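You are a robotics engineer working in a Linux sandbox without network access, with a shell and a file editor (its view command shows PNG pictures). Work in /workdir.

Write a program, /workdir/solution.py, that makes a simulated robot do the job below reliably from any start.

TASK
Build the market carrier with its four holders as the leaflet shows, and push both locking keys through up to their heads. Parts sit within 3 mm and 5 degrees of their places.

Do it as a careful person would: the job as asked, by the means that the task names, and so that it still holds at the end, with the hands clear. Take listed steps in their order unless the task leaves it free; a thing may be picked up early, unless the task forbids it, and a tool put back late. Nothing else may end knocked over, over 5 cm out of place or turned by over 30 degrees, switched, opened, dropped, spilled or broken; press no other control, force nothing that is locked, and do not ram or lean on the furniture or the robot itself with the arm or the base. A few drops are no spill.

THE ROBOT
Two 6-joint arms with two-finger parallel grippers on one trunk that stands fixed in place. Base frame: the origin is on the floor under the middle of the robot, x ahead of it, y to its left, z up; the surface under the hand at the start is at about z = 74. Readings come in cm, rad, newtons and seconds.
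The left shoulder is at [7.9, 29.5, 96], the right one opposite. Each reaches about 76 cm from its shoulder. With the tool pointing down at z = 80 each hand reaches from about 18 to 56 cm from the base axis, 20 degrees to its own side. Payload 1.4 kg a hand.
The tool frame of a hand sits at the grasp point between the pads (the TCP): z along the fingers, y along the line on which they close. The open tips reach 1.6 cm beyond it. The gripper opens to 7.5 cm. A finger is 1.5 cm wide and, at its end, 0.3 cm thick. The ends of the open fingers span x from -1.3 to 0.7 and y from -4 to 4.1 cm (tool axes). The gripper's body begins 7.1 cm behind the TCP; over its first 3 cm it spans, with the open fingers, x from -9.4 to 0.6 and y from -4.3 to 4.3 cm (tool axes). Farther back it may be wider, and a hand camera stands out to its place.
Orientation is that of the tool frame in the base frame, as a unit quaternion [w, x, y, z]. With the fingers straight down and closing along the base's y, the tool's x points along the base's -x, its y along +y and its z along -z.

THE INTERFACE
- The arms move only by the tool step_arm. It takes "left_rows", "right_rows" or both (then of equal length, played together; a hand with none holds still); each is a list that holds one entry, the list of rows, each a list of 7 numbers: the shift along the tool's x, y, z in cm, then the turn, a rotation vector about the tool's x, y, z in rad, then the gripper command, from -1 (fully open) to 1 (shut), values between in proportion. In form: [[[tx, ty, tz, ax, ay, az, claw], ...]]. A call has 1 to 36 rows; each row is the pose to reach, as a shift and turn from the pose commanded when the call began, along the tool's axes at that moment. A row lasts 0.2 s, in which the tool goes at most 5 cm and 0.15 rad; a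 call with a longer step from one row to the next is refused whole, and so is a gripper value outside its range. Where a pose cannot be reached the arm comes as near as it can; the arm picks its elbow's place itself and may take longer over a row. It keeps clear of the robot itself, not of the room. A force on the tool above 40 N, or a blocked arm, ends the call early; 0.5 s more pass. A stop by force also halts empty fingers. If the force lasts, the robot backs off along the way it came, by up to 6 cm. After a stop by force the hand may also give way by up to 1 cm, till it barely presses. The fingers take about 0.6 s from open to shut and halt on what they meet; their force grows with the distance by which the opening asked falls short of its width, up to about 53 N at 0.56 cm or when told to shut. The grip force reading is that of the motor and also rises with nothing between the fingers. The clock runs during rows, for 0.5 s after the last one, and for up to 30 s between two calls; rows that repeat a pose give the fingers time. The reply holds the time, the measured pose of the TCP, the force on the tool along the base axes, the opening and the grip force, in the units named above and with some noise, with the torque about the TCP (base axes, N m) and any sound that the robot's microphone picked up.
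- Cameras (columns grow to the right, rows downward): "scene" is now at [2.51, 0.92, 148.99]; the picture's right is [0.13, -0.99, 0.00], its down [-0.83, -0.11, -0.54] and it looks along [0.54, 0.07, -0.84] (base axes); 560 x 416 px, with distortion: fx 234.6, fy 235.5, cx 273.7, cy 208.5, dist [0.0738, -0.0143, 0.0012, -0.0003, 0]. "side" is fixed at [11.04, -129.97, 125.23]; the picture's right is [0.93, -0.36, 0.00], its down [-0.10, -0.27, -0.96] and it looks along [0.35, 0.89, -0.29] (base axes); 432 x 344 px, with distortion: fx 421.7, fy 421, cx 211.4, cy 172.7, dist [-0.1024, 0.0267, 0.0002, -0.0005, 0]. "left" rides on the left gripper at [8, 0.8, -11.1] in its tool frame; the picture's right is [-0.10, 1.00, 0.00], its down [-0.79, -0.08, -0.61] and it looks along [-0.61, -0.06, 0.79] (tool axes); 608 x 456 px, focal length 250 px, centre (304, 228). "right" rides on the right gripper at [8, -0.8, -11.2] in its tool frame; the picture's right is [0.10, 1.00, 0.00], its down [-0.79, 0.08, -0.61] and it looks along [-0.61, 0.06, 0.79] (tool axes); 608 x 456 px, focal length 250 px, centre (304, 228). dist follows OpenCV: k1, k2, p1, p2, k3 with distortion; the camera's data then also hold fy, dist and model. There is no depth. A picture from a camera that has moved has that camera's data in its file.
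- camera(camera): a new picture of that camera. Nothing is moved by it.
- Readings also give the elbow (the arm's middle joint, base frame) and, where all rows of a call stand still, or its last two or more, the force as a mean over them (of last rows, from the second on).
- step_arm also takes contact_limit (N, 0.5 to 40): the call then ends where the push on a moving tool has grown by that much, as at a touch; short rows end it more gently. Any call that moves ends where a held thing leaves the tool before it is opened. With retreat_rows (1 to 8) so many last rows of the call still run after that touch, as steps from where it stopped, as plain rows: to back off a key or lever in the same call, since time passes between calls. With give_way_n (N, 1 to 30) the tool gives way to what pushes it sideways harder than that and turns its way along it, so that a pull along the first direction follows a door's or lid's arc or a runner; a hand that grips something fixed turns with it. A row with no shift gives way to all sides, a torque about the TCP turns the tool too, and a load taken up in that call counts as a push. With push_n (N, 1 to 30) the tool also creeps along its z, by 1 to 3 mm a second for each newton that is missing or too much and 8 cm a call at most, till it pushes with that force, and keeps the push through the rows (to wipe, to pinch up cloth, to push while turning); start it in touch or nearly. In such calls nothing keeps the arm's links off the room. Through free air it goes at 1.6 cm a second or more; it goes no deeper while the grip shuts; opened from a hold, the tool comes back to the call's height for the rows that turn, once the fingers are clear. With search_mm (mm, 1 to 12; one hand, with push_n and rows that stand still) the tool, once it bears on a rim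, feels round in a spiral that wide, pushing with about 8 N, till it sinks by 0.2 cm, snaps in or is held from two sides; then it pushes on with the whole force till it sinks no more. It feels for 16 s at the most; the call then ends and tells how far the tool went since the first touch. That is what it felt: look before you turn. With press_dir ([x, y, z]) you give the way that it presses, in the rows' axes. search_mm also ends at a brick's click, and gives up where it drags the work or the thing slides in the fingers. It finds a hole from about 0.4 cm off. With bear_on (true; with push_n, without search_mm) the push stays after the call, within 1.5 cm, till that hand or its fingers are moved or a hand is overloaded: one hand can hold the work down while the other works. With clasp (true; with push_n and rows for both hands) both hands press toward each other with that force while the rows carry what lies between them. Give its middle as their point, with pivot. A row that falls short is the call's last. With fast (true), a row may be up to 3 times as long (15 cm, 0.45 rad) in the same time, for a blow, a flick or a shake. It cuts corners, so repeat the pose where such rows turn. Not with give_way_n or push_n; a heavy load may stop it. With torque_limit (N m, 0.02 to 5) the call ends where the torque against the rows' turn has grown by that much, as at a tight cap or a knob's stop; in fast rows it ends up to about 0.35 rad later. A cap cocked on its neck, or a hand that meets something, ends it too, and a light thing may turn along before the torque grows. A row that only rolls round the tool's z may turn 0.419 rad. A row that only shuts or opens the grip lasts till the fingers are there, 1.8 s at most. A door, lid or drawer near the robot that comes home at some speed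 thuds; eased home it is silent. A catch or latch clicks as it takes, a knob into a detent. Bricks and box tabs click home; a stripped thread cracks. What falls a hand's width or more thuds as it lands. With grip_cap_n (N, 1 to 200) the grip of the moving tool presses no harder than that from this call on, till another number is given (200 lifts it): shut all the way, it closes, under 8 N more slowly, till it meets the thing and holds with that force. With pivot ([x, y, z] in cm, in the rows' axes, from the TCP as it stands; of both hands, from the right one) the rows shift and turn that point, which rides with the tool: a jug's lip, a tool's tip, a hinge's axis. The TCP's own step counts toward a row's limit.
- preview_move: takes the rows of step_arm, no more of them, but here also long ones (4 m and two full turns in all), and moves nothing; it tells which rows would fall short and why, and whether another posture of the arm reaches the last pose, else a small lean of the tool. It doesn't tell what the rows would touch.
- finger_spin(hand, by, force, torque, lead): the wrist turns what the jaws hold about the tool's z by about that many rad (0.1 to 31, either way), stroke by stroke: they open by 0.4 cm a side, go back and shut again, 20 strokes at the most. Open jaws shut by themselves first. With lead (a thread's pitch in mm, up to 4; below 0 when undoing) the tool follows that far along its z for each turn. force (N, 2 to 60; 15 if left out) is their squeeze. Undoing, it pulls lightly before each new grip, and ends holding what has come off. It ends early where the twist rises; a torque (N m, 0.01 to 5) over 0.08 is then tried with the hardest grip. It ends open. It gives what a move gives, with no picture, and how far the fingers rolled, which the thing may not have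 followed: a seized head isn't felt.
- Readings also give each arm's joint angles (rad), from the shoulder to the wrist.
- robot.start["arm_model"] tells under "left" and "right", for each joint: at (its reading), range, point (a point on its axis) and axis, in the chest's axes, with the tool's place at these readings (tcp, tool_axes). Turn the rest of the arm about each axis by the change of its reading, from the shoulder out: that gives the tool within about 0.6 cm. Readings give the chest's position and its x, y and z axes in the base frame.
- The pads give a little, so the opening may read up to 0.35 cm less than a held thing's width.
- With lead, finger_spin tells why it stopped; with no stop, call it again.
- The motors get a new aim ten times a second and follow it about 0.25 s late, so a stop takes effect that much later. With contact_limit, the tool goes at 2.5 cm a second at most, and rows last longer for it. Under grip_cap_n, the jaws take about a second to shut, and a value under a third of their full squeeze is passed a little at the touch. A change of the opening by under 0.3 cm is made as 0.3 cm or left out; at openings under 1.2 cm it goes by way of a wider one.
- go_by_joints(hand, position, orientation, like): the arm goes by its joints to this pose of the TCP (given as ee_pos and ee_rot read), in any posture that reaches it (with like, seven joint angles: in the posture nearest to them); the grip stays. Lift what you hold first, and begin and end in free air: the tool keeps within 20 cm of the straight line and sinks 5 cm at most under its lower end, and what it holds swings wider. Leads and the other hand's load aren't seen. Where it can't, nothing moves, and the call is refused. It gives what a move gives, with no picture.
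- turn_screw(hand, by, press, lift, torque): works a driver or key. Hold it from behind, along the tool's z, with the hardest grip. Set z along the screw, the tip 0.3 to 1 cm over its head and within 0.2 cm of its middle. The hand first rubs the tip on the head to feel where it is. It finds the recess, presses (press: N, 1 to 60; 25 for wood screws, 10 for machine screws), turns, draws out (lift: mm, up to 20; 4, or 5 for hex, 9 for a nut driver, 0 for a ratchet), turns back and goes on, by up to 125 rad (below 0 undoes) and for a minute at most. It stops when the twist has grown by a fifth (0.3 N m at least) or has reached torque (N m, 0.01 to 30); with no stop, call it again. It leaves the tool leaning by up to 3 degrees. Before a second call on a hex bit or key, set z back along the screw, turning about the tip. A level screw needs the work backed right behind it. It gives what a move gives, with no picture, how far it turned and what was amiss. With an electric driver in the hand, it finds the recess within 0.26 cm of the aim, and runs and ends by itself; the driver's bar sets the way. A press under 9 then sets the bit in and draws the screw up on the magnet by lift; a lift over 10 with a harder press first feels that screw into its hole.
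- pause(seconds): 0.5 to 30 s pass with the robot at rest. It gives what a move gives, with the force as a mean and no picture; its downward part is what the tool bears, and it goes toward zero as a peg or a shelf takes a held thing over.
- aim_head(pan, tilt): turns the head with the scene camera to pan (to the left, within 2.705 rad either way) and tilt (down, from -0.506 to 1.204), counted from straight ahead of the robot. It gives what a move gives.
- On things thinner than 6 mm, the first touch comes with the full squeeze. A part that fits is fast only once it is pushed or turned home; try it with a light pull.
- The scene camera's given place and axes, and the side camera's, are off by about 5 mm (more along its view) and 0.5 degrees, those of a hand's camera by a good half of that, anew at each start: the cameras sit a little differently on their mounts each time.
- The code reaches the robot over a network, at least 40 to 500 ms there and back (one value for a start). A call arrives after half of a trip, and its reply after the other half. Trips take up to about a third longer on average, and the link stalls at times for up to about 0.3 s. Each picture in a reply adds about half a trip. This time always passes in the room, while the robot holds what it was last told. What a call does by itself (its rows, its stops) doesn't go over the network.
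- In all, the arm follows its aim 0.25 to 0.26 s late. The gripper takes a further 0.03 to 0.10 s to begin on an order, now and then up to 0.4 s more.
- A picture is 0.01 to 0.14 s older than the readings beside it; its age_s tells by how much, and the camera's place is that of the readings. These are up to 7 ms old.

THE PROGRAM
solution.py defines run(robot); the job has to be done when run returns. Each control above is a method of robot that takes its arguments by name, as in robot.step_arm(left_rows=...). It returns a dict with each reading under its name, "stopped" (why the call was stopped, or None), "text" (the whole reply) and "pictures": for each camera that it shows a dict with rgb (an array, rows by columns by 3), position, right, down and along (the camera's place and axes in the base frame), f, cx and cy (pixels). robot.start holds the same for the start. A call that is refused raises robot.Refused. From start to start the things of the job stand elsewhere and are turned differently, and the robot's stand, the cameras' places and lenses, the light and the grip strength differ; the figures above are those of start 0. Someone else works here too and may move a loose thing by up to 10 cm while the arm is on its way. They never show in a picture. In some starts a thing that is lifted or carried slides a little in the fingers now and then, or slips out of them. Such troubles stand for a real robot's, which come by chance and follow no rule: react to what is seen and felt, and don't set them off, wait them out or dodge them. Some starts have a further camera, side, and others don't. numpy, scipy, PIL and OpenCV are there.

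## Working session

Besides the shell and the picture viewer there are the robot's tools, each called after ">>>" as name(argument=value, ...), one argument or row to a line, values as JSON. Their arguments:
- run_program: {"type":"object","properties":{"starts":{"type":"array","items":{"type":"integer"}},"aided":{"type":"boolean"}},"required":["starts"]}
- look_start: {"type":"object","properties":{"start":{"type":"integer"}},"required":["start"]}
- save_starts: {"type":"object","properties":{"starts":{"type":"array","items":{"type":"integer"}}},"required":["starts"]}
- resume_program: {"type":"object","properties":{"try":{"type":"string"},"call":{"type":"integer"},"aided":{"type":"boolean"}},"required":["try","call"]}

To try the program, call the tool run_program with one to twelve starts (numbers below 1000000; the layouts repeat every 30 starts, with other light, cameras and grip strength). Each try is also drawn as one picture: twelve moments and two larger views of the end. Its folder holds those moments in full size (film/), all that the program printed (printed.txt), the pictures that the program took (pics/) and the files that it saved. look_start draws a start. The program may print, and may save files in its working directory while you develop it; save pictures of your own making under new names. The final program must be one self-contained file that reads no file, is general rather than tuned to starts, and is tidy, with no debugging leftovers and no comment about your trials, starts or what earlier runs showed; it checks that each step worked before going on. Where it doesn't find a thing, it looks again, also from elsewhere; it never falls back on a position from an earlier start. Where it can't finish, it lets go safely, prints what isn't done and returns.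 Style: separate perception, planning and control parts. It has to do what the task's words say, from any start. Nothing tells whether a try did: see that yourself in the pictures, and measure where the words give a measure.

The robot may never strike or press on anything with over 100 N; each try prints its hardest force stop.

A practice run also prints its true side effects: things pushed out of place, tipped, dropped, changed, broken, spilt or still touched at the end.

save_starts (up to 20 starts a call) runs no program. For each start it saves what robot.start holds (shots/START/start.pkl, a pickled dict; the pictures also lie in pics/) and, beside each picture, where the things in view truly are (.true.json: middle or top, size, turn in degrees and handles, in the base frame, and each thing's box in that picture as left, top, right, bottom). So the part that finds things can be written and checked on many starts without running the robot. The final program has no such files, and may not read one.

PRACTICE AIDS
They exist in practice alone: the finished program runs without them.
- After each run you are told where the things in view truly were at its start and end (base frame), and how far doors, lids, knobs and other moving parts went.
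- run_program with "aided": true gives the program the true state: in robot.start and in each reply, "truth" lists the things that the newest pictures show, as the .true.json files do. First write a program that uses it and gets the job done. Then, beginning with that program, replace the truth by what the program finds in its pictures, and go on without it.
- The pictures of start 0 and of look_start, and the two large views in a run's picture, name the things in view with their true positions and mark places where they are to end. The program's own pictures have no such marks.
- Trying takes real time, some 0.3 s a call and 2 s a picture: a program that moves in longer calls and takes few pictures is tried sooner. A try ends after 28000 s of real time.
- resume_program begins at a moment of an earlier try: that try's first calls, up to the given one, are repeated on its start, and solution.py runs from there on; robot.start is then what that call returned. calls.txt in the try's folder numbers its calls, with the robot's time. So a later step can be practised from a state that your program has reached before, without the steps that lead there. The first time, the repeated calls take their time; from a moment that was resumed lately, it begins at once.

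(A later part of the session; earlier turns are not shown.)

```bash
cd /workdir && cat src/d2_finder.py src/d3_stock.py src/e0_collision.py src/e1_grasps.py
```

```text
# ======================================================================================
# Perception: finding parts whose places aren't known
# ======================================================================================

class Outlook:
    """A picture made ready for a search: how deep it sees, and where it shows nothing but table."""

    CELL, FAR = 4, 160.0

    def __init__(self, scene, picture):
        self.picture, self.pose = picture, picture.pose
        self.screens = [s for group in scene.screens(picture).values() for s in group]
        grid = np.stack(np.meshgrid(*[np.arange(self.CELL / 2, n + self.CELL / 2, self.CELL) for n in picture.size]), -1)
        self.ends = apply(self.pose, picture.rays(grid) * self.FAR)
        self.depth = np.full(grid.shape[:2], self.FAR)
        self.cover(scene.robot_screens(picture))
        robot = cv2.dilate(np.uint8(self.depth < self.FAR), np.ones((3, 3)))
        robot = np.kron(robot, np.ones((self.CELL, self.CELL)))[:picture.size[1], :picture.size[0]] > 0
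        self.bareness = cv2.distanceTransform(np.uint8((picture.warmth < 0.045) & ~robot), cv2.DIST_L2, 3)
        self.cover(scene.furniture + [(t.shape, scene.pose(t, picture.postures), 0.1) for t in scene.known()])

    def cover(self, screens):
        for solid, T, margin in screens:
            back = inverse(T)
            entry = solid.entry(apply(back, self.pose[:3, 3]), apply(back, self.ends), margin)
            self.depth = np.minimum(self.depth, entry.reshape(self.depth.shape) * self.FAR)

    def locate(self, points):
        """Pixels and depths of points in the base frame, and whether the picture has them in sight."""
        back = np.float32(inverse(self.pose))
        local = (np.float32(points).reshape(-1, 3) @ back[:3, :3].T + back[:3, 3]).reshape(points.shape)
        pixels = self.picture.project(local)
        framed = self.picture.within(pixels) & (local[..., 2] > 3)
        rows, columns = self.picture.cells(pixels)
        return pixels, local[..., 2], framed, framed & (local[..., 2] < self.depth[rows // self.CELL, columns // self.CELL])


@functools.cache
def template(shape):
    """Some edge points of a shape, directions to see it from, and which points show from each."""
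    chosen = spread_out(shape.edges, int(30 + 6 * shape.radius))
    sides = unit(np.random.default_rng(0).normal(size=(2000, 3)))
    sides = sides[spread_out(sides, 120)]
    shown = np.array([np.isinf(shape.entry(shape.middle + 60 * side, shape.edges[chosen])) for side in sides])
    return shape.edges[chosen], shape.directions[chosen], sides, shown


class Finder:
    """Searches some pictures for parts: by colour first, then by edges, then by a close fit."""

    STEP = 0.6

    def __init__(self, scene, pictures, bounds, rejected=()):
        self.scene, self.rejected = scene, rejected
        self.outlooks = [Outlook(scene, picture) for picture in pictures]
        self.grid = np.stack(np.meshgrid(*[np.arange(a, b, self.STEP) for a, b in bounds], [0.0], indexing="ij"), -1)[:, :, 0]
        self.layers = {}

    def admit(self, thing):
        """A thing that has just been found hides what is behind it."""
        screens = [(thing.shape, self.scene.pose(thing), -0.01)]
        for outlook in self.outlooks:
            outlook.cover(screens)
            outlook.screens += screens
        self.layers = {}

    def layer(self, height):
        """For the grid at about this height: the share of pictures that show unexplained wood; -inf where none can be."""
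        index = round(height / self.STEP)
        if index not in self.layers:
            points = self.grid + UP * index * self.STEP
            framed, against, shown, support = np.zeros((4, *self.grid.shape[:2]))
            for outlook in self.outlooks:
                pixels, deep, inside, in_sight = outlook.locate(points)
                cells = outlook.picture.cells(pixels)
                framed += inside
                against += inside & (outlook.bareness[cells] > 1 + 0.7 * outlook.picture.focal[0] / np.maximum(deep, 3))
                shown += in_sight
                explained = outlook.depth[cells[0] // outlook.CELL, cells[1] // outlook.CELL] < outlook.FAR
                support += in_sight * np.clip((outlook.picture.warmth[cells] - 0.04) / 0.1, 0, 1) * (1 - 0.55 * explained)
            possible = against <= framed // 6
            for thing in self.scene.known():
                local = apply(inverse(self.scene.pose(thing)), points[possible])
                possible[possible] = ((local < thing.shape.low + 0.5) | (local > thing.shape.high - 0.5)).any(1)
            self.layers[index] = np.where(possible, support / (shown + 0.5), -np.inf)
        return self.layers[index]

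    def candidates(self, shape, rest, level):
        """Poses of the resting shape that the pictures' colours allow."""
        middle = apply(rest, shape.middle)
        rest = shift(-middle[0], -middle[1], level) @ rest
        reach = np.linalg.norm(apply(rest, shape.corners)[:, :2], axis=1).max()
        sweep = np.pi if len(shape.twins) > 1 and abs(rest[2, 2]) > 0.99 else 2 * np.pi
        border, (rows, columns) = int(reach / self.STEP) + 2, self.grid.shape[:2]
        layers = [np.pad(self.layer(z), border, constant_values=-np.inf) for z in apply(rest, shape.inner)[:, 2]]
        poses, merits = [], []
        for T in turn(2, np.linspace(0, sweep, int(sweep * reach / 0.8) + 1, endpoint=False)) @ rest:
            offsets = np.round(apply(T, shape.inner)[:, :2] / self.STEP).astype(int) + border
            merit = sum(layer[i:i + rows, j:j + columns] for layer, (i, j) in zip(layers, offsets)) / len(layers)
            poses.append(turn(2, np.zeros((merit > 0.3).sum()), self.grid[merit > 0.3]) @ T)
            merits.append(merit[merit > 0.3])
        return np.vstack(poses)[np.argsort(-np.concatenate(merits))[:8000]]

    def likeness(self, shape, poses, every):
        points, directions, sides, shown = template(shape)
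        out = np.zeros(len(poses))
        for i in range(0, len(poses), 2000):
            T = poses[i:i + 2000]
            here, beyond = apply(T, points[::every]), apply(T, (points + 0.1 * directions)[::every])
            for outlook in self.outlooks:
                pixels, deep, _, in_sight = outlook.locate(here)
                tangents = outlook.locate(beyond)[0] - pixels
                side = (apply(inverse(T), outlook.pose[:3, 3]) - shape.middle) @ sides.T
                near = outlook.picture.nearness(pixels, tangents, 2.0)
                out[i:i + 2000] += ((near - 0.35) * in_sight * shown[side.argmax(1), ::every]).sum(1)
        return out

    def fit(self, shape, T, spreads):
        """The close fit of the shape near T, with these spreads along the base's axes: (pose, fit)."""
        sights = [s for o in self.outlooks for s in [Sight(o.picture, o.pose, shape, T, o.screens)] if len(s) >= 6]
        if not sights:
            return T, None
        rows = adjoint(inverse(T) @ shift(*apply(T, shape.middle))) * spreads
        fit = Fit(sights, rows @ rows.T, self.scene.rng)
        return T @ from_vector(fit.motion), fit

    def ruled_out(self, shape, T):
        """Whether the shape at T would stand in another thing, or where it has turned out not to be."""
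        return (any(t.shape.distance(apply(inverse(self.scene.pose(t)) @ T, shape.inner)).min() < -0.15 for t in self.scene.known())
                or any(other is shape and mismatch(shape, T, place) < 2 for other, place in self.rejected))

    def find(self, shape, rests, level=TABLE_TOP):
        """Yields poses at which the pictures show the shape, the clearest first; admit each before the next."""
        poses = np.vstack([self.candidates(shape, rest, level) for rest in rests])
        poses = poses[np.argsort(-self.likeness(shape, poses, 3))[:1200]]
        while len(poses):
            merit = self.likeness(shape, poses, 1)
            ranked, found = poses[np.argsort(-merit)[:(merit > 0).sum()]], []
            for _ in range(6):
                if len(ranked):
                    T, fit = self.fit(shape, ranked[0], np.array([0.35, 0.35, 0.08, 0.01, 0.01, 0.5 / shape.radius]))
                    if fit and fit.count >= 30 and fit.share > 0.55 and fit.bare < 0.15 and not self.ruled_out(shape, T):
                        found.append((fit.hits - 0.5 * fit.count, T))
                    ranked = ranked[mismatch(shape, ranked, ranked[0]) > 1.3]
            if not found:
                return
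            T = max(found, key=lambda item: item[0])[1]
            yield T
            poses = poses[np.linalg.norm(apply(poses, shape.middle) - apply(T, shape.middle), axis=1) > 1.5]


def mismatch(shape, poses, T):
    """How far the shape's corners at the pose(s) lie from those at T or at its twin."""
    corners = cuboid(*np.c_[shape.low, shape.high])
    return np.min([np.linalg.norm(apply(poses, corners) - apply(T @ twin, corners), axis=-1).max(-1)
                   for twin in shape.twins], 0)
# ======================================================================================
# Perception: taking stock of the kit
# ======================================================================================

LOOSE_KIT = [("holder", HOLDER, 4), ("upright", UPRIGHT, 2), ("handle bar", BAR, 1),
             ("seat block", BLOCK, 4), ("locking key", KEY, 2)]
NAMES = {LONG: "long divider", CROSS: "cross divider", CARD: "stall card", RACK: "rack", FLOOR: "carrier floor",
         **{shape: name for name, shape, _ in LOOSE_KIT}}


class Stock:
    """The kit's parts in the scene, and the table and the leaflet as far as they are known."""

    def __init__(self, scene):
        self.scene = scene
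        self.floor, self.rack = (scene.add(NAMES[shape], shape) for shape in (FLOOR, RACK))
        self.racked = [scene.add(NAMES[shape], shape) for shape, _ in RACK_LOAD]
        for name, shape, count in LOOSE_KIT:
            for _ in range(count):
                scene.add(name, shape)
        self.table = self.leaflet = None
        self.rejected = []

    def missing(self, shape=None):
        return [t for t in self.scene.things if not t.known and shape in (None, t.shape)]

    def reject(self, thing):
        """The thing is not where it seemed to be found."""
        self.rejected.append((thing.shape, self.scene.pose(thing)))
        thing.local = None

    def finder(self, pictures):
        middle = self.table if self.table is not None else self.scene.pose(self.floor)[:2, 3] + (8, -1)
        return Finder(self.scene, pictures, np.c_[middle - TABLE_HALF, middle + TABLE_HALF], self.rejected)

    def find_floor(self, picture):
        for T in Finder(self.scene, [picture], ((15, 90), (-45, 45))).find(FLOOR, FLOOR.rests):
            self.scene.put(self.floor, None, FLOOR.at_rest(T, TABLE_TOP), lying(1.0, 0.03))
            self.scene.observe(picture)
            break
        return self.floor.known

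    def find_furniture(self, pictures):
        """The table lies about the floor, and the leaflet stands behind it."""
        finder, (x, y) = self.finder(pictures), self.scene.pose(self.floor)[:2, 3]
        self.table = finder.fit(TABLE, shift(x + 8, y - 1, TABLE_TOP), np.array([2, 2, 0.1, 0.002, 0.002, 0.005]))[0][:2, 3]
        self.leaflet = finder.fit(LEAFLET, shift(x + 16.5, y, TABLE_TOP), np.array([2, 5, 0.3, 0.005, 0.02, 0.12]))[0]
        self.scene.furniture = [(LEAFLET, self.leaflet, 0.3)]

    def find_rack(self, finder):
        for T in finder.find(FULL_RACK, FULL_RACK.rests):
            T = RACK.at_rest(T, TABLE_TOP)
            self.scene.put(self.rack, None, T, lying(0.3, 0.02))
            for thing, (_, place) in zip(self.racked, RACK_LOAD):
                self.scene.put(thing, self.rack, T @ place, IN_RACK, T @ place)
            for thing in (self.rack, *self.racked):
                finder.admit(thing)
            break

    def find_loose(self, finder, shape, rests, level=TABLE_TOP):
        wanted = self.missing(shape)
        for thing, T in zip(wanted, finder.find(shape, rests, level) if wanted else ()):
            self.scene.put(thing, None, shape.at_rest(T, level), lying(0.3, 0.3 / shape.radius))
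            finder.admit(thing)

    def take(self, pictures):
        """Find what is missing, the large parts first: they bring the pictures into line for the small ones."""
        for shapes in ((RACK, HOLDER, UPRIGHT, BAR), (HOLDER, UPRIGHT, BAR, BLOCK, KEY)):
            finder = self.finder(pictures)
            for shape in shapes:
                if shape is not RACK:
                    self.find_loose(finder, shape, shape.rests[:1])
                elif not self.rack.known:
                    self.find_rack(finder)
            self.scene.review(pictures)

    def search(self, pictures):
        """Find what is missing, however it lies, on the table or on the carrier's floor."""
        finder = self.finder(pictures)
        if not self.rack.known:
            self.find_rack(finder)
        for level, shape in itertools.product((TABLE_TOP, TABLE_TOP + FLOOR_TOP), NAMES):
            if shape not in (RACK, FLOOR) and (self.rack.known or shape not in dict(RACK_LOAD)):
                self.find_loose(finder, shape, shape.rests, level)
# ======================================================================================
# Planning: clearances and paths
# ======================================================================================

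class Obstacles:
    """Oriented boxes, and the gaps that moving spheres keep from them."""

    def __init__(self, boxes):
        self.to_box = inverse(np.array([T for T, _ in boxes])).astype(np.float32)
        self.half = np.array([half for _, half in boxes], np.float32)

    def gaps(self, T, spheres, reach=4.0):
        """Least gap, at most reach, of spheres that ride on each of the poses T (n, 4, 4)."""
        T, spheres = T.astype(np.float32), spheres.astype(np.float32)
        middle = (spheres[:, :3].min(0) + spheres[:, :3].max(0)) / 2
        extent = (np.linalg.norm(spheres[:, :3] - middle, axis=1) + spheres[:, 3]).max()
        local = np.abs(apply(self.to_box, apply(T, middle)))
        box, at = np.nonzero(np.linalg.norm(np.maximum(local - self.half[:, None], 0), axis=2) < extent + reach)
        out = np.full(len(T), reach)
        for i in range(0, len(box), 2000):
            b, a = box[i:i + 2000], at[i:i + 2000]
            rel = self.to_box[b] @ T[a]
            over = np.abs(rel[:, :3, :3] @ spheres[:, :3].T + rel[:, :3, 3:]) - self.half[b][:, :, None]
            gap = np.sqrt((np.maximum(over, 0) ** 2).sum(1)) + np.minimum(over.max(1), 0) - spheres[:, 3]
            np.minimum.at(out, a, gap.min(1))
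        return out


def grown(spheres, by):
    return spheres + (0, 0, 0, by)


class Space:
    """The room that one arm has to move in, with its fingers' gap and what it carries."""

    PALM_MARGIN, LIMB_MARGIN, ROBOT_MARGIN = 0.4, 0.8, 0.5

    def __init__(self, model, boxes, robot_boxes, gap, load=None):
        self.model = model
        self.things = Obstacles(boxes)
        self.robot = Obstacles(robot_boxes)
        hand = hand_spheres(gap)
        self.fingers = hand[:2 * len(FINGER)]
        self.fingers[self.fingers[:, 2] < -4, 3] += self.PALM_MARGIN / 2
        self.load = load

    def hand_gaps(self, tools, reach=4.0):
        """Gaps of the hand alone at tool poses (n, 4, 4)."""
        return np.minimum(self.things.gaps(tools, self.fingers, reach),
                          self.things.gaps(tools, grown(PALM, self.PALM_MARGIN), reach))

    def body_gaps(self, links, reach=4.0):
        """Gaps of the arm's limbs to the things, and of the whole arm to the robot."""
        gaps = [self.things.gaps(T, grown(s, self.LIMB_MARGIN), reach) for T, s in zip(links, LIMB_SPHERES)]
        outer = LIMB_SPHERES[1:] + [np.vstack([PALM, self.fingers[::4]])]
        gaps += [self.robot.gaps(T, grown(s, self.ROBOT_MARGIN), reach) for T, s in zip(links[1:], outer)]
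        own_arm = Obstacles(LIMB_BOXES[0])
        gaps.append(own_arm.gaps(inverse(links[0]) @ links[3], grown(outer[-1], 0.5), reach))
        return np.min(gaps, 0)

    def gaps(self, q, reach=4.0, with_load=True):
        """Least gap of arm, hand and load at motor angles (n, 6); negative where out of reach."""
        q = np.atleast_2d(q)
        out = np.full(len(q), -1.0)
        valid = limit_margin(q) > 0
        if valid.any():
            links = self.model.links(q[valid])
            gaps = [self.hand_gaps(links[3], reach), self.body_gaps(links, reach)]
            if with_load and self.load is not None:
                gaps += [self.things.gaps(links[3], self.load, reach), self.robot.gaps(links[3], self.load, reach)]
                gaps += [Obstacles(b).gaps(inverse(T) @ links[3], self.load, reach)
                         for T, b in zip(links[:2], LIMB_BOXES)]
            out[valid] = np.min(gaps, 0)
        return out


def between(a, b, step):
    return np.linspace(a, b, int(travel(a, b) / step) + 2)


def find_path(space, start, goal, rng, margin, tries=300):
    """Postures from start to goal joined by clear straight joint moves, or None.

    The gap asked for grows from what either end has up to the margin.
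    """
    end_gaps = np.minimum(space.gaps(np.array([start, goal])), margin) - 0.15

    def clear_part(a, b):
        q = between(a, b, 1.6)
        wanted = np.minimum(margin, np.minimum(end_gaps[0] + 0.12 * travel(start, q),
                                               end_gaps[1] + 0.12 * travel(goal, q)))
        bad = np.flatnonzero((space.gaps(q, margin + 0.1) < wanted) | (limit_margin(q) <= 0))
        bad = bad[bad > 0]
        return (q[bad[0] - 1], False) if len(bad) else (b, True)

    def grow(tree, target, limit):
        near = int(np.argmin(travel(np.array([q for q, _ in tree]), target)))
        origin = tree[near][0]
        aim = origin + (target - origin) * min(1.0, limit / max(travel(origin, target), 1e-6))
        reached, whole = clear_part(origin, aim)
        if whole or travel(origin, reached) > 1.0:
            tree.append((reached, near))
            return reached, whole
        return None, False

    def branch(tree):
        out, i = [], len(tree) - 1
        while i is not None:
            out.append(tree[i][0])
            i = tree[i][1]
        return out

    if clear_part(start, goal)[1]:
        return [start, goal]
    trees = [(start, None)], [(goal, None)]
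    for tree, end in zip(trees, (start, goal)):
        above = space.model.solve(np.array([shift(z=height) for height in range(4, 24, 4)]) @ space.model.tool(end))
        for q in above:
            if limit_margin(q) < 0.05 or not grow(tree, q, np.inf)[1]:
                break
    raised = np.array([0, -0.3, -0.1, -0.1, 0, 0])
    for n in range(tries):
        a, b = trees[n % 2], trees[1 - n % 2]
        middle = start + (goal - start) * rng.uniform(-0.1, 1.1) + raised
        target = np.clip(middle + rng.normal(size=6) * (0.25 + n / 300), Q_LOW + 0.05, Q_HIGH - 0.05)
        new, _ = grow(a, target, 22.0)
        if new is not None and grow(b, new, np.inf)[1]:
            path = branch(trees[0])[::-1] + branch(trees[1])[1:]
            break
    else:
        return None
    for _ in range(30):
        i, j = np.sort(rng.integers(0, len(path) - 1, 2))
        a = path[i] + (path[i + 1] - path[i]) * rng.uniform()
        b = path[j] + (path[j + 1] - path[j]) * rng.uniform()
        if j > i and clear_part(a, b)[1]:
            path = path[:i + 1] + [a, b] + path[j + 1:]
    short = [path[0]]
    while len(path) > 1:
        k = next((k for k in range(len(path) - 1, 1, -1) if clear_part(path[0], path[k])[1]), 1)
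        path = path[k:]
        short.append(path[0])
    return short


# ======================================================================================
# Planning: ways to hold the parts
# ======================================================================================

X_AXIS, Y_AXIS = np.eye(3)[:2]


def rolled(point, direction):
    """Tool poses all round a pinch with this point between the pads and this closing direction."""
    y = unit(direction)
    x = unit(np.cross(y, X_AXIS if abs(y[2]) > 0.9 else UP))
    return pose(np.c_[x, y, np.cross(x, y)], point) @ turn(1, np.arange(24) * np.pi / 12) @ shift(*-PAD_MIDDLE)


def finger_gaps(shape, tools, gap):
    """For each tool pose, how far the fingers and how far the palm stay from the shape."""
    spheres = hand_spheres(gap)[::2]
    gaps = shape.distance(apply(tools, spheres[:, :3]).reshape(-1, 3)).reshape(len(tools), -1) - spheres[:, 3]
    return gaps[:, :-len(PALM) // 2].min(1), gaps[:, -len(PALM) // 2:].min(1)


def pinched(shape, pinches):
    """Yields (tool, width, cost) for pinches given as (point between the pads, closing direction, width, cost)."""
    for (point, direction, width, cost), way in itertools.product(pinches, (-1, 1)):
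        tools = rolled(point, way * direction)
        fingers, palm = finger_gaps(shape, tools, width + 0.3)
        yield from ((tool, width, cost) for tool in tools[(fingers > 0.05) & (palm > 0.8)])


@functools.cache
def over_shaft(middle, width):
    """Tool poses in a key's frame that close along it, as low as its shaft can still pass under a finger."""
    shaft, out = Solid([cuboid((0, 6), both(0.4), (0, 0.8)), cuboid(both(9), both(1.7), (-1.6, 0.1))]), []
    for tool in np.vstack([rolled((middle, 0, 1.4), way * X_AXIS) for way in (-1, 1)]):
        raised = turn(2, np.zeros(30), np.outer(np.arange(30) * 0.04, UP)) @ tool
        fingers, palm = finger_gaps(shaft, raised, width)
        clear = (fingers > 0.3) & (palm > 0.8)
        if clear.any() and tool[2, 2] < -0.1:
            out.append(raised[clear.argmax()])
    return np.array(out)


class Grasps:
    """Tool poses in a part's frame, with the width that the fingers meet and a cost for each."""

    def __init__(self, entries):
        self.poses, self.widths, self.costs = map(np.array, zip(*entries))


def holder_pinches():
    """On one wall from above, or round the foot near one end."""
    out = []
    spots = [(along, 13.2) for along in (-1.8, -0.7, 0, 0.7, 1.8)] + [(-1.8, 13.8), (1.8, 13.8)]
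    for axis, side, (along, z) in itertools.product((0, 1), (-1, 1), spots):
        point, normal = np.array([along, along, z]), np.array([0, 0, -(0.081, 0.061)[axis]])
        point[axis], normal[axis] = side * (holder_half(z)[axis] - 0.355), side
        out.append((point, normal, 0.71, 0.15 * along ** 2 + z - 13.2))
    return out + [((x, 0, z), Y_AXIS, 2 * holder_half(z)[1], 2) for x in (-2.8, 2.8) for z in (3, 5)]


@functools.cache
def grasps(shape):
    lengthwise = [(tool, 1.95, 0.3) for tool in over_shaft(-0.975, 1.95)] if shape is KEY else []
    return Grasps([*lengthwise, *pinched(shape, {
        FLOOR: [((i * SEAT_U, j * 8.67, 2.0), Y_AXIS, 4.26, 0) for i, j in CORNERS],
        BLOCK: [((0, 0, z), axis, width, cost + 2 * (z - 2.1)) for z in (2.1, 2.45)
                for axis, width, cost in ((Y_AXIS, 4.4, 0), (X_AXIS, 5.3, 0.1))] + [((0, 0, 1.6), UP, 3.2, 1)],
        LONG: [((k * x, 0, z), Y_AXIS, 0.75, 0.1 * x + cost) for k in (-1, 1) for x in (1.6, 3, 5, 7, 9)
               for z, cost in ((3.7, 0), (1.2, 0.5))] + [((x, 0, 2.4), UP, 4.8, 1) for x in (-6, -2, 2, 6)],
        CROSS: [((x, 0, z), Y_AXIS, 0.74, 0.1 * abs(x) + cost) for x in (-6.5, -4.5, -2.6, 2.6, 4.5, 6.5)
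                for z, cost in ((3.0, 0), (1.0, 0.5))] + [((x, 0, 2.0), UP, 4.0, 1) for x in (-6, -2, 2, 6)],
        HOLDER: holder_pinches(),
        UPRIGHT: [((0, y, z), axis, width, 0.05 * abs(z - 13) + cost) for z in (6, 9, 12, 15, 17.8)
                  for y, axis, width, cost in ((0, Y_AXIS, 4.6, 0), (0, X_AXIS, 1.4, 0), (-1.2, X_AXIS, 1.4, 0.1),
                                               (1.2, X_AXIS, 1.4, 0.1))]
                 + [((0, 0, 20.6), Y_AXIS, 2.0, 0.6), ((0, 0, 20.0), X_AXIS, 1.4, 0.6)],
        BAR: [((x, 0, z), Y_AXIS, 3.4, 0.12 * abs(x) + z - 1.1) for x in np.arange(-8, 9, 2) for z in (1.1, 1.35)]
             + [((x, 0, 0.8), UP, 1.6, 1) for x in (-8, -5, 5, 8)],
        KEY: [((x, 0, z), Y_AXIS, 1.6, z - 1.1) for x in (-1.0, -1.4) for z in (1.1, 1.4)]
             + [((-1.0, 0, 0.9), UP, 1.8, 1), ((1.6, 0, 0.4), Y_AXIS, 0.8, 1.5), ((1.6, 0, 0.4), UP, 0.8, 1.5)],
        CARD: [((x, 0, z), Y_AXIS, 0.2, 0.2 * abs(x) + 0.2 * (z - 2.8)) for x in (-1.8, 0, 1.8) for z in (2.8, 3.9)]
              + [((0, 0, 2.5), UP, 5.0, 2), ((0, 0, 2.5), X_AXIS, 6.0, 2)],
    }[shape])])
```

```bash
cd /workdir && cat src/e1b_seats.py src/e2_planner.py
```

```text
# ======================================================================================
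# Planning: the leaflet's steps, and each part's way into its seat
# ======================================================================================

HOME_SLACK = 0.22
SQUEEZE_WIDTH = 3.35


@dataclasses.dataclass
class Stop:
    """A pose on a part's way into its seat, the force with which it bears there, and its point that does.

    Where a slack is given, the part is looked at and may be no farther short of the pose than that.
    """

    pose: np.ndarray
    force: tuple = (0, 0, 0)
    point: tuple = (0, 0, 0)
    slack: float = 0.0


def sampled(stops, step=0.2):
    """Poses, forces and points a row apart along the stops."""
    poses, forces, points = [], [], []
    for a, b in zip(stops, stops[1:]):
        distance, angle = separation(a.pose, b.pose)
        count = int(max(distance / step, 15 * angle / step, np.linalg.norm(np.subtract(b.force, a.force)) / 1.2)) + 1
        poses += list(blend(a.pose, b.pose, np.arange(1, count + 1) / count))
        forces += list(np.linspace(a.force, b.force, count + 1)[1:])
        points += list(np.linspace(a.point, b.point, count + 1)[1:])
    return np.array(poses), np.array(forces), np.array(points)


class Seat:
    """A part's place in the floor's frame. Its ways in are given in the frame of that place.

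    The part engages over the depth. From the approach it goes to the first stop of a way, where it is
    lined up by sight, and then along the way to its last pose. A turn counts there like a shift at the lever's end.
    A seat on other parts, its bearers, sways with them. Thing is the part in it, and short how far from home.
    """

    HOVER, inward, last = 0.4, -UP, EYE

    def __init__(self, shape, place, depth, approach, lever=3.0, bearers=()):
        self.shape, self.place, self.depth, self.lever, self.bearers = shape, place, depth, lever, bearers
        self.approach = shift(*approach)
        self.mouth = shift(*-self.inward * (depth + self.HOVER))
        self.thing, self.short = None, 0.0

    def ways(self):
        return [[Stop(self.mouth), Stop(EYE), Stop(EYE, 4 * self.inward, slack=HOME_SLACK)]]


class Tenons(Seat):
    """The bar's seat. It goes down only once both tenons have entered."""

    def ways(self):
        return [[Stop(self.mouth), Stop(shift(z=self.depth - 1.1), self.inward, slack=0.6), Stop(EYE),
                 Stop(EYE, 4 * self.inward, slack=0.45)]]


class Keyhole(Seat):
    """A key's seat. The uprights yield to a push, so this way only starts the key in its hole."""

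    inward, last = X_AXIS, shift(-1.2, 0, 0.03)

    def ways(self):
        tip = (self.depth, 0, 0.4)
        return [[Stop(shift(z=0.12) @ self.mouth, point=tip), Stop(shift(-2.3, 0, 0.08), point=tip),
                 Stop(self.last, (2, 0, -0.5), tip, slack=1.48)]]


class Socket(Seat):
    """A close fit with sharp edges, for a peg of these half sizes.

    The peg dips one corner into the hole, slides till that corner meets the walls, and is set upright.
    Where the walls yield, it slides on by their give.
    """

    def __init__(self, shape, place, depth, approach, half, tilts, insets, pushes, corners=CORNERS, give=(0.1, 0.1), **others):
        super().__init__(shape, place, depth, approach, **others)
        self.half, self.tilts, self.insets = np.array(half), np.radians(tilts), np.array(insets)
        self.pushes, self.corners, self.give = np.array(pushes), np.array(corners), np.array(give)

    def way(self, signs):
        corner = np.r_[self.half * signs, 0]
        low = self.depth - ((2 * self.half - self.insets) * np.sin(self.tilts)).min() - 0.15

        def stop(share, aside, height, push, down, slack=0.0):
            about_y, about_x = share * self.tilts * signs
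            lean = shift(*corner + (*aside * signs, height)) @ turn(1, about_y) @ turn(0, -about_x) @ shift(*-corner)
            return Stop(lean, (*push * self.pushes * signs, -down), share * corner, slack)

        return [stop(1, -self.insets, self.depth + self.HOVER, 0, 0), stop(1, -self.insets, low, 0, 0),
                stop(1, -self.insets, low, 0, 2), stop(1, self.give, low - 0.1, 1, 2),
                stop(0.5, self.give, low / 2 - 0.1, 1, 2), stop(0, self.give, 0, 0.7, 3), stop(0, 0, 0, 0, 5, HOME_SLACK)]

    def ways(self):
        return [self.way(signs) for signs in self.corners]


BAR_LEVEL = 19.58
BAR_TOP = BAR_LEVEL + 1.6
CARRIER_BULK = [span(-10.5, 10.5, -9.1, 9.1, 0, 17.6), span(-14.3, 14.3, -2.3, 2.3, 0, 23.3), *FLOOR.boxes]

# Spreads by which the parts of the handle may have swayed after a touch.
SWAY = {UPRIGHT: np.array([0.01, 0.01, 0.01, 0.006, 0.027, 0.004]), BAR: np.array([0.55, 0.12, 0.03, 0.006, 0.003, 0.006]),
        KEY: np.array([0.55, 0.12, 0.03, 0.006, 0.006, 0.01]), CARD: np.array([0.55, 0.12, 0.03, 0.01, 0.003, 0.006])}


def leaflet_seats(far):
    """The seats in the leaflet's order; far is the side of the floor's y that lies away from the robot."""
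    quarters = [(i, j * far) for j in (1, -1) for i in (-1, 1)]
    ends = [EYE, HALF_TURN]
    blocks = [Socket(BLOCK, shift(i * SEAT_U, j * SEAT_V, 0.8), 1.0, (0, 0, 3), (1.5, 1.5), (6, 6), (0.4, 0.4), (2, 2))
              for i, j in quarters]
    dividers = [Socket(LONG, shift(0, k * far * GROOVE_V, 1.0), 0.8, (0, 0, 4.5), (10.6, 0.375), (3.5, 12), (0.4, 0.33),
                       (3, 1.5), lever=8) for k in (1, 0, -1)]
    cross = Seat(CROSS, turn(2, np.pi / 2, (0, 0, FLOOR_TOP)), 4.0, (0, 0, 6), lever=8)
    holders = [Seat(HOLDER, shift(i * SEAT_U, j * SEAT_V, FLOOR_TOP), 2.2, (i * 0.7, j * 0.7, 6)) for i, j in quarters]
    uprights = [Socket(UPRIGHT, end @ shift(MORTISE_U, 0, 0.58), 1.22, (1.8, 0, 3), (0.7, 1.5), (8, 5), (0.4, 0.4), (2, 2),
                       [(1, -1), (1, 1)]) for end in ends]
    bar = Tenons(BAR, shift(z=BAR_LEVEL), 3.7, (0, 0, 6), lever=10, bearers=uprights)
    keys = [Keyhole(KEY, end @ shift(MORTISE_U - 0.7, 0, BAR_TOP + 0.03), 2.85, (-4.5, 0, 2), bearers=[upright])
            for end, upright in zip(ends, uprights)]
    card = Socket(CARD, ends[int(far < 0)] @ shift(z=BAR_TOP - 1), 1.0, (0, 0, 3), (3.0, 0.1), (10, 20),
                  (0.35, 0.17), (1.2, 1.2), give=(1.0, 0.8), bearers=[bar])
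    return [*blocks, *dividers, cross, *holders, *uprights, bar, *keys, card]
# ======================================================================================
# Planning: where to look from, how to hold a part, and where to put it by
# ======================================================================================

PARKED = np.array([0, -0.6, 1.9, 0.7, np.pi / 2, 0])
TAKING_PLAY, LEAVING_PLAY, LIFT = 1.5, 0.9, 3.5
TWISTS = (0.0, -0.2, 0.2, -0.4, 0.4)
WORKPLACE, FORECOURT = 45.0, 19.5


@dataclasses.dataclass
class Hold:
    """How a hand takes a thing: the grasp on the thing's twin, the fingers' gap, and the shift that the hand comes from."""

    thing: Thing
    hand: str
    twin: np.ndarray
    grasp: np.ndarray
    width: float
    gap: float
    cost: float
    coming: np.ndarray

    def tool(self, T):
        """The tool's pose for the thing at T."""
        return T @ self.twin @ self.grasp


def opening(width, play):
    return float(np.clip(width + play, 1.3, FULL_GAP))


def stretch(q):
    """A cost that grows as the elbow straightens, where the hand is ever harder to place."""
    return 0.08 / (q[..., 2] - 0.24) ** 3


def twisted(tools, angle):
    """Tool poses turned about the plumb line through their pads."""
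    pads = turn(2, np.zeros(tools.shape[:-2]), apply(tools, PAD_MIDDLE))
    return pads @ turn(2, angle) @ inverse(pads) @ tools


def surroundings(middle):
    """The table with this middle, and the walls and the shelf that stand just beyond its edges."""
    (near, right), (far, left) = middle - TABLE_HALF, middle + TABLE_HALF
    return [span(near, far, right, left, 60, TABLE_TOP), span(-40, far + 20, left + 1, left + 20, 0, 200),
            span(far + 1, far + 20, right, left, 0, 200), span(middle[0] - 9, far, right - 30, right - 3, 0, 200)]


def moved_boxes(T, boxes):
    return [(T @ box, half) for box, half in boxes]


def timed(space, path, short=0.0):
    """Postures along the path till so short of its end, one to a row: slow at the ends, at corners and where it is tight."""
    q = np.vstack([path[0]] + [between(a, b, 0.5)[1:] for a, b in zip(path, path[1:])])
    q = q[:max(2, np.flatnonzero(travel(q, q[-1]) >= short).max(initial=0) + 1)]
    along = np.r_[0, np.cumsum(travel(q[:-1], q[1:]))]
    speed = np.interp(along, along[::4], np.clip(0.7 + 1.2 * space.gaps(q[::4]), 1.0, 5.0))
    for corner in path:
        speed[travel(q, corner).argmin()] = 1.5
    speed[[0, -1]] = 1.0
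    speed = np.sqrt((speed ** 2 + 2.0 * np.abs(along[:, None] - along)).min(1))
    time = np.r_[0, np.cumsum(np.diff(along) / speed[1:])]
    rows = np.linspace(0, time[-1], int(time[-1]) + 2)[1:]
    return np.transpose([np.interp(rows, time, column) for column in q.T])


class Planner:
    def __init__(self, scene, lenses):
        self.scene, self.lenses, self.rng = scene, lenses, np.random.default_rng(2)
        self.room = [span(14, 110, -70, 70, 60, TABLE_TOP), span(0, 110, 48, 70, 0, 200), span(35, 110, -70, -49, 0, 200)]
        self.unexplored = [span(14, 110, -70, 70, 60, 100.5)]
        self.supposed, self.ignored = [], []
        self.shunned = {hand: [] for hand in SIDE}

    @contextlib.contextmanager
    def supposing(self, boxes=(), without=()):
        """Plan as if these boxes were there, and these things were not."""
        before = self.supposed, self.ignored
        self.supposed, self.ignored = [*before[0], *boxes], [*before[1], *without]
        try:
            yield
        finally:
            self.supposed, self.ignored = before

    def boxes(self, without=()):
        """The room, and the things that aren't in a hand or left out."""
        things = [t for t in self.scene.known() if t not in (*without, *self.ignored) and t.parent not in SIDE]
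        return self.room + self.unexplored + self.supposed + [
            box for thing in things for box in moved_boxes(self.scene.pose(thing), thing.shape.boxes)]

    def space(self, hand, gap, without=(), other_q=None):
        """The room for one arm and its load, with the other arm as it stands or at other_q."""
        other = OTHER[hand]
        links = self.scene.arms[other].links(self.scene.postures[other][0] if other_q is None else other_q)
        robot = TRUNK + [box for link, boxes in zip(links, LIMB_BOXES) for box in moved_boxes(link, boxes)]
        load, beside = self.scene.held(hand), self.scene.held(other)
        if beside is not None and beside not in without:
            robot += moved_boxes(links[3] @ beside.local, beside.shape.boxes)
        spheres = load and np.c_[apply(load.local, load.shape.spheres[:, :3]), load.shape.spheres[:, 3]]
        return Space(self.scene.arms[hand], self.boxes(without), robot, gap, spheres)

    def viewpoints(self, hand, target, side, distance, scatter, strictness=4.0, around=0.0):
        """Clear postures whose camera sees the target and so far around it from about that side, the best first."""
        count, model = 1500, self.scene.arms[hand]
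        sides = unit(unit(side) + scatter * self.rng.normal(size=(count, 3)))
        distances = distance * self.rng.uniform(0.85, 1.3, count)
        rays = unit(self.rng.uniform((-0.45, -0.55, 1), (0.45, -0.25 + around / 60, 1), (count, 3)))
        aiming = unit(rays - sides) * np.pi
        cameras = (from_vector(np.c_[target + sides * distances[:, None], aiming])
                   @ from_vector(np.c_[0 * rays, rays * self.rng.uniform(-np.pi, np.pi, (count, 1))]))
        q = model.solve(cameras @ inverse(model.seat()))
        margins = limit_margin(q)
        costs = strictness * (1 - sides @ unit(side)) + distances / distance - np.minimum(margins, 0.4)
        patch = np.array(list(itertools.product((-1, -0.4, 0.4, 1), (-1, -0.4, 0.4, 1), (0, 0.8))))
        x, y, deep = np.moveaxis(apply(inverse(cameras), target + around * patch), -1, 0)
        costs -= 3 * ((np.abs(x) < 1.15 * deep) & (np.abs(y) < 0.87 * deep) & (y < 1.1 * np.abs(x) - 0.12 * deep)).mean(1)
        chosen = np.flatnonzero(margins > 0.12)
        chosen = chosen[np.argsort(costs[chosen])[:300]]
        if not len(chosen):
            return q[:0]
        gaps = self.space(hand, self.scene.postures[hand][2]).gaps(q[chosen], 2.5)
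        costs = costs[chosen] - 0.3 * gaps + travel(q[chosen], self.scene.postures[hand][0]) / 300
        return q[chosen[np.argsort(costs)[gaps[np.argsort(costs)] > 1.5]]]

    def rate(self, hand, thing, poses, play, wanted=None, twist=0.0):
        """The cost of each grasp for taking the thing through these poses, with the fingers opened by play at the first."""
        options = grasps(thing.shape)
        costs = np.full(len(options.costs), np.inf)
        if wanted is not None and not wanted.any():
            return costs
        tools = twisted(np.array(poses)[:, None] @ options.poses, twist)
        tools[:, [] if wanted is None else ~wanted] = np.nan
        q = self.scene.arms[hand].solve(tools)
        margins = limit_margin(q).min(0)
        usable = margins > 0.08
        for width in np.unique(options.widths[usable]):
            chosen = np.flatnonzero(usable & (options.widths == width))
            gaps = self.space(hand, opening(width, play), [thing], PARKED).gaps(q[0, chosen], 1.5, False)
            shut = self.space(hand, width, [thing], PARKED)
            for row in q[1:]:
                gaps[gaps > 0.12] = np.minimum(gaps[gaps > 0.12], shut.gaps(row[chosen[gaps > 0.12]], 1.5, False))
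            chosen, gaps = chosen[gaps > 0.12], gaps[gaps > 0.12]
            costs[chosen] = 0.15 / gaps + 0.12 / margins[chosen] + stretch(q[:, chosen]).max(0)
        for T in self.shunned[hand]:
            costs += 2 * (np.abs((tools - T) / (0.3, 0.3, 0.3, 3.5)).max((2, 3)) < 1).any(0)
        return costs

    def retreat(self, hand, thing, T, grasp, gap, twist=0.0):
        """A straight shift that takes the open hand clear of the thing at T, or None."""
        tool, model = T @ grasp, self.scene.arms[hand]
        space, spheres = self.space(hand, gap, [thing], PARKED), hand_spheres(gap)
        own = Obstacles(moved_boxes(T, thing.shape.boxes))
        back, up = -tool[:3, 2], unit(UP - tool[:3, 1] * tool[2, 1])
        tool = twisted(tool, twist)
        for direction in (back, unit(back + up), up):
            shifts = turn(2, np.zeros(20), np.outer(np.arange(1, 21) * 0.5, direction))
            around = space.gaps(model.solve(shifts @ tool), 1.5, False)
            free = np.flatnonzero(np.minimum(own.gaps(shifts @ tool, spheres), around + 0.3) > 1.0)
            if len(free) and around[:free[0]].min(initial=1) > 0.1:
                passing = apply(inverse(T) @ shifts[:free[0] + 1] @ tool, spheres[:, :3])
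                if all((thing.shape.distance(points) - spheres[:, 3]).min() > 0.05 for points in passing):
                    return shifts[free[0]]
        return None

    def taking(self, hand, thing, T, wanted=None, twists=TWISTS[:1]):
        """Costs of the grasps (columns) for lifting the thing from T, for each twist and twin (rows).

        With a twist the fingers come askew, and turn the thing into line as they shut.
        """
        return np.array([10 * abs(twist) + self.rate(hand, thing, [T @ twin, shift(z=LIFT) @ T @ twin],
                                                     TAKING_PLAY + 6 * abs(twist), wanted, twist)
                         for twist in twists for twin in thing.shape.twins])

    def any_taking(self, thing):
        """Costs {hand: table} for lifting the thing from where it is, askew if there is no other way; or None."""
        for twists in (TWISTS[:1], TWISTS):
            costs = {hand: self.taking(hand, thing, self.scene.pose(thing), None, twists) + grasps(thing.shape).costs for hand in SIDE}
            if self.hold(thing, costs, []):
                return costs
        return None

    def giving(self, hand, thing, seat, T):
        """Costs of the grasps for fitting the thing into the seat at T."""
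        return (self.rate(hand, thing, [T @ seat.last, T @ seat.mouth, T @ seat.approach], LEAVING_PLAY)
                + grasps(thing.shape).costs)

    def hold(self, thing, costs, goals):
        """The cheapest of the grasps {hand: costs} that the hand can come to and go from, or None."""
        options, T = grasps(thing.shape), self.scene.pose(thing)
        ranked = sorted((cost, hand, *index) for hand, table in costs.items()
                        for index, cost in np.ndenumerate(table) if cost < np.inf)
        for cost, hand, row, i in ranked[:25]:
            twist, twin = list(itertools.product(TWISTS, thing.shape.twins))[row]
            grasp, width = options.poses[i], options.widths[i]
            gap = opening(width, TAKING_PLAY + 6 * abs(twist))
            coming = self.retreat(hand, thing, T @ twin, grasp, gap, twist)
            if coming is not None and all(
                    self.retreat(hand, thing, goal, grasp, opening(width, LEAVING_PLAY)) is not None for goal in goals):
                twin = inverse(T) @ twisted(T @ twin @ grasp, twist) @ inverse(grasp)
                return Hold(thing, hand, twin, grasp, width, gap, cost, coming)
        return None

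    def direct(self, thing, T, give):
        """A hold that takes the thing from where it is to T by one of the given grasps, or None."""
        here = self.scene.pose(thing)
        return self.hold(thing, {hand: costs + self.taking(hand, thing, here, costs < np.inf)
                                 for hand, costs in give.items()}, [T])

    def can_take(self, thing):
        return self.any_taking(thing) is not None

    def spots(self, thing, rests):
        """Poses at which the thing could rest on the table, well clear of all else; many lie square to the robot."""
        count, shape = 8000, thing.shape
        places = np.c_[self.rng.uniform((23, -50), (58, 50), (count, 2)), np.full(count, TABLE_TOP)]
        headings = self.rng.integers(4, size=count) * np.pi / 2 + self.rng.normal(size=count) * self.rng.choice((0.05, 1), count)
        poses = turn(2, headings, places) @ self.rng.choice([rest @ twin for rest in rests for twin in shape.twins], count)
        table, half = self.room[0]
        corners = (apply(poses, cuboid(*np.c_[shape.low, shape.high])) - table[:3, 3])[..., :2]
        poses[:, :2, 3] += np.maximum(1 - half[:2] - corners.min(1), 0) + np.minimum(half[:2] - 1 - corners.max(1), 0)
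        gaps = Obstacles(self.boxes([thing])[1:]).gaps(poses, shape.spheres, 3.0)
        return poses[np.argsort(-gaps, kind="stable")[:(gaps > 1.3).sum()]]

    def leaving(self, hand, thing, spot, wanted):
        """Costs of the wanted grasps for putting the thing down at the spot."""
        return self.rate(hand, thing, [spot, shift(z=LIFT) @ spot], LEAVING_PLAY, wanted)

    def by_way_of_table(self, thing, give, reserved=(), harmless=lambda: True):
        """A hold, and a spot from which one of the given grasps can take the thing on; or None.

        The spot lies outside the reserved boxes, and harmless() is true with the thing there.
        """
        take, found = self.any_taking(thing), []
        if take is None:
            return None
        with self.supposing(reserved):
            spots = self.spots(thing, thing.shape.stable)
        for spot in spots[:800]:
            costs = {hand: table + self.leaving(hand, thing, spot, table.min(0) < np.inf) for hand, table in take.items()}
            if min(table.min() for table in costs.values()) == np.inf:
                continue
            with self.supposing(reserved):
                onward = min((table + self.taking(hand, thing, spot, table < np.inf)).min() for hand, table in give.items())
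            hold = self.hold(thing, costs, [spot]) if onward < np.inf else None
            with self.supposing(moved_boxes(spot, thing.shape.boxes), [thing]):
                if hold and harmless():
                    found.append((hold.cost + 1.5 * onward, onward < 5, hold, spot))
            if sum(ready for _, ready, *_ in found) >= 8 or len(found) >= 60:
                break
        return min(found, key=lambda item: item[0])[2:] if found else None

    def resting_place(self, hold):
        """A spot at which the hand can put down what it holds, if possible so that it can be taken again."""
        thing, hand, found = hold.thing, hold.hand, []
        wanted = (grasps(thing.shape).poses == hold.grasp).all((1, 2))
        for rests in (thing.shape.stable, thing.shape.rests):
            for spot in self.spots(thing, rests)[:600]:
                cost = self.leaving(hand, thing, spot, wanted).min()
                if cost < np.inf and self.retreat(hand, thing, spot, hold.grasp, opening(hold.width, LEAVING_PLAY)) is not None:
                    found.append((cost + 2 * (spot[2, 2] < 0.9), spot))
                if len(found) >= 12:
                    break
            if found:
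                return min(found, key=lambda item: item[0])[1]
        raise Trouble(f"there is no place to put the {thing.name} down")

    def track(self, floor, goal):
        """Boxes that the floor passes through when it slides to the goal."""
        return [box for T in blend(self.scene.pose(floor), goal, np.linspace(0, 1, 5)) for box in moved_boxes(T, FLOOR.boxes)]

    def touched_by(self, boxes, things, margin):
        obstacles = Obstacles(boxes)
        return [t for t in things if obstacles.gaps(self.scene.pose(t)[None], t.shape.spheres)[0] < margin]

    def workplaces(self, floor):
        """Poses of the floor at which the arms reach all of its seats: the best, and one that leaves room before it."""
        here, others = self.scene.pose(floor), [t for t in self.scene.known() if t.parent is None and t is not floor]
        table, half = self.room[0]

        def cost(goal):
            in_way = self.touched_by(self.track(floor, goal), others, 1.5)
            return sum(100 if t.shape is RACK else 1 for t in in_way) + 0.3 * (goal[0, 3] + abs(goal[1, 3]) / 3)

        for nearest in (WORKPLACE, max(WORKPLACE, table[0, 3] - half[0] + FORECOURT)):
            if here[0, 3] > nearest + 3:
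                yield min((shift(x - here[0, 3], y) @ here for x in nearest + np.arange(3)
                           for y in np.arange(-2, 3) * 0.15 * (here[0, 3] - x)), key=cost)

    def squeeze(self, key, T, gap):
        """A hold on a started key and its tenon, as on a key that is home at T, with the fingers open by this gap."""
        tools, ranked = over_shaft(-0.275, SQUEEZE_WIDTH), []
        spaces = {hand: self.space(hand, gap, [key], PARKED) for hand in SIDE}
        for hand in SIDE:
            space = spaces[hand]
            q = space.model.solve(T @ tools)
            gaps = space.gaps(q, 1.5)
            ranked += [(0.15 / gaps[i] + 0.12 / limit_margin(q[i]) + 0.5 * abs(tools[i, 1, 2]), hand, i)
                       for i in np.flatnonzero((gaps > 0.12) & (limit_margin(q) > 0.08))]
        for cost, hand, i in sorted(ranked):
            for direction in (UP, -(T @ tools[i])[:3, 2]):
                way = np.array([shift(*direction * far) @ T @ tools[i] for far in (1, 2, 3)])
                if spaces[hand].gaps(spaces[hand].model.solve(way), 1.5).min() > 0.12:
                    return Hold(key, hand, inverse(self.scene.pose(key)) @ T, tools[i], SQUEEZE_WIDTH, gap, cost, shift(*direction * 3))
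        raise Trouble(f"no way to squeeze the {key.name} home")

    def ranked_ways(self, hold, seat, T):
        """The ways into the seat at T that are in reach, the roomiest first."""
        space, rated = self.space(hold.hand, hold.width, [hold.thing]), []
        for way in seat.ways():
            q = space.model.solve(T @ np.array([stop.pose for stop in way]) @ inverse(hold.thing.local))
            room, margin = space.gaps(q, 1.0, False).min(), limit_margin(q).min()
            if margin > 0.04 and room > -0.5:
                rated.append((min(room, 5 * margin), way))
        if not rated:
            raise Trouble(f"the {hold.thing.name}'s seat is out of reach")
        return [way for _, way in sorted(rated, key=lambda item: -item[0])]

    def lookouts(self, hold, T):
        """Postures from which the free hand sees the held thing at T well and from another side, the best first."""
        scene, thing, hand = self.scene, hold.thing, OTHER[hold.hand]
        working = scene.arms[hold.hand].solve(T @ inverse(thing.local))
        target = apply(T, thing.shape.middle * (1, 1, 0.6))
        other_side = unit(apply(T @ inverse(thing.local), scene.arms[hold.hand].seat()[:3, 3]) - target)
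        for distance in (19 + 0.5 * thing.shape.radius, 34):
            views = self.viewpoints(hand, target, (-0.5, 0.6 * SIDE[hand], 0.7), distance, 0.55, 0.0)
            views = views[self.space(hand, 0, [], working).gaps(views) > 3.0][:25]
            if len(views):
                break
        merits = []
        for q in views:
            picture = self.lenses[hand]
            picture.postures = {hand: (q, 0.0, 0.0), hold.hand: (working, 0.0, hold.width)}
            screens = scene.screens(picture)
            seen = [len(scene.sight(picture, t, screens)) for t in (thing, scene.things[0])]
            side = unit(scene.camera(picture)[:3, 3] - target)
            merits.append(seen[0] * min(seen[1] + 20, 120) * np.linalg.norm(np.cross(side, other_side)))
        return views[np.argsort(merits)[::-1]]
```

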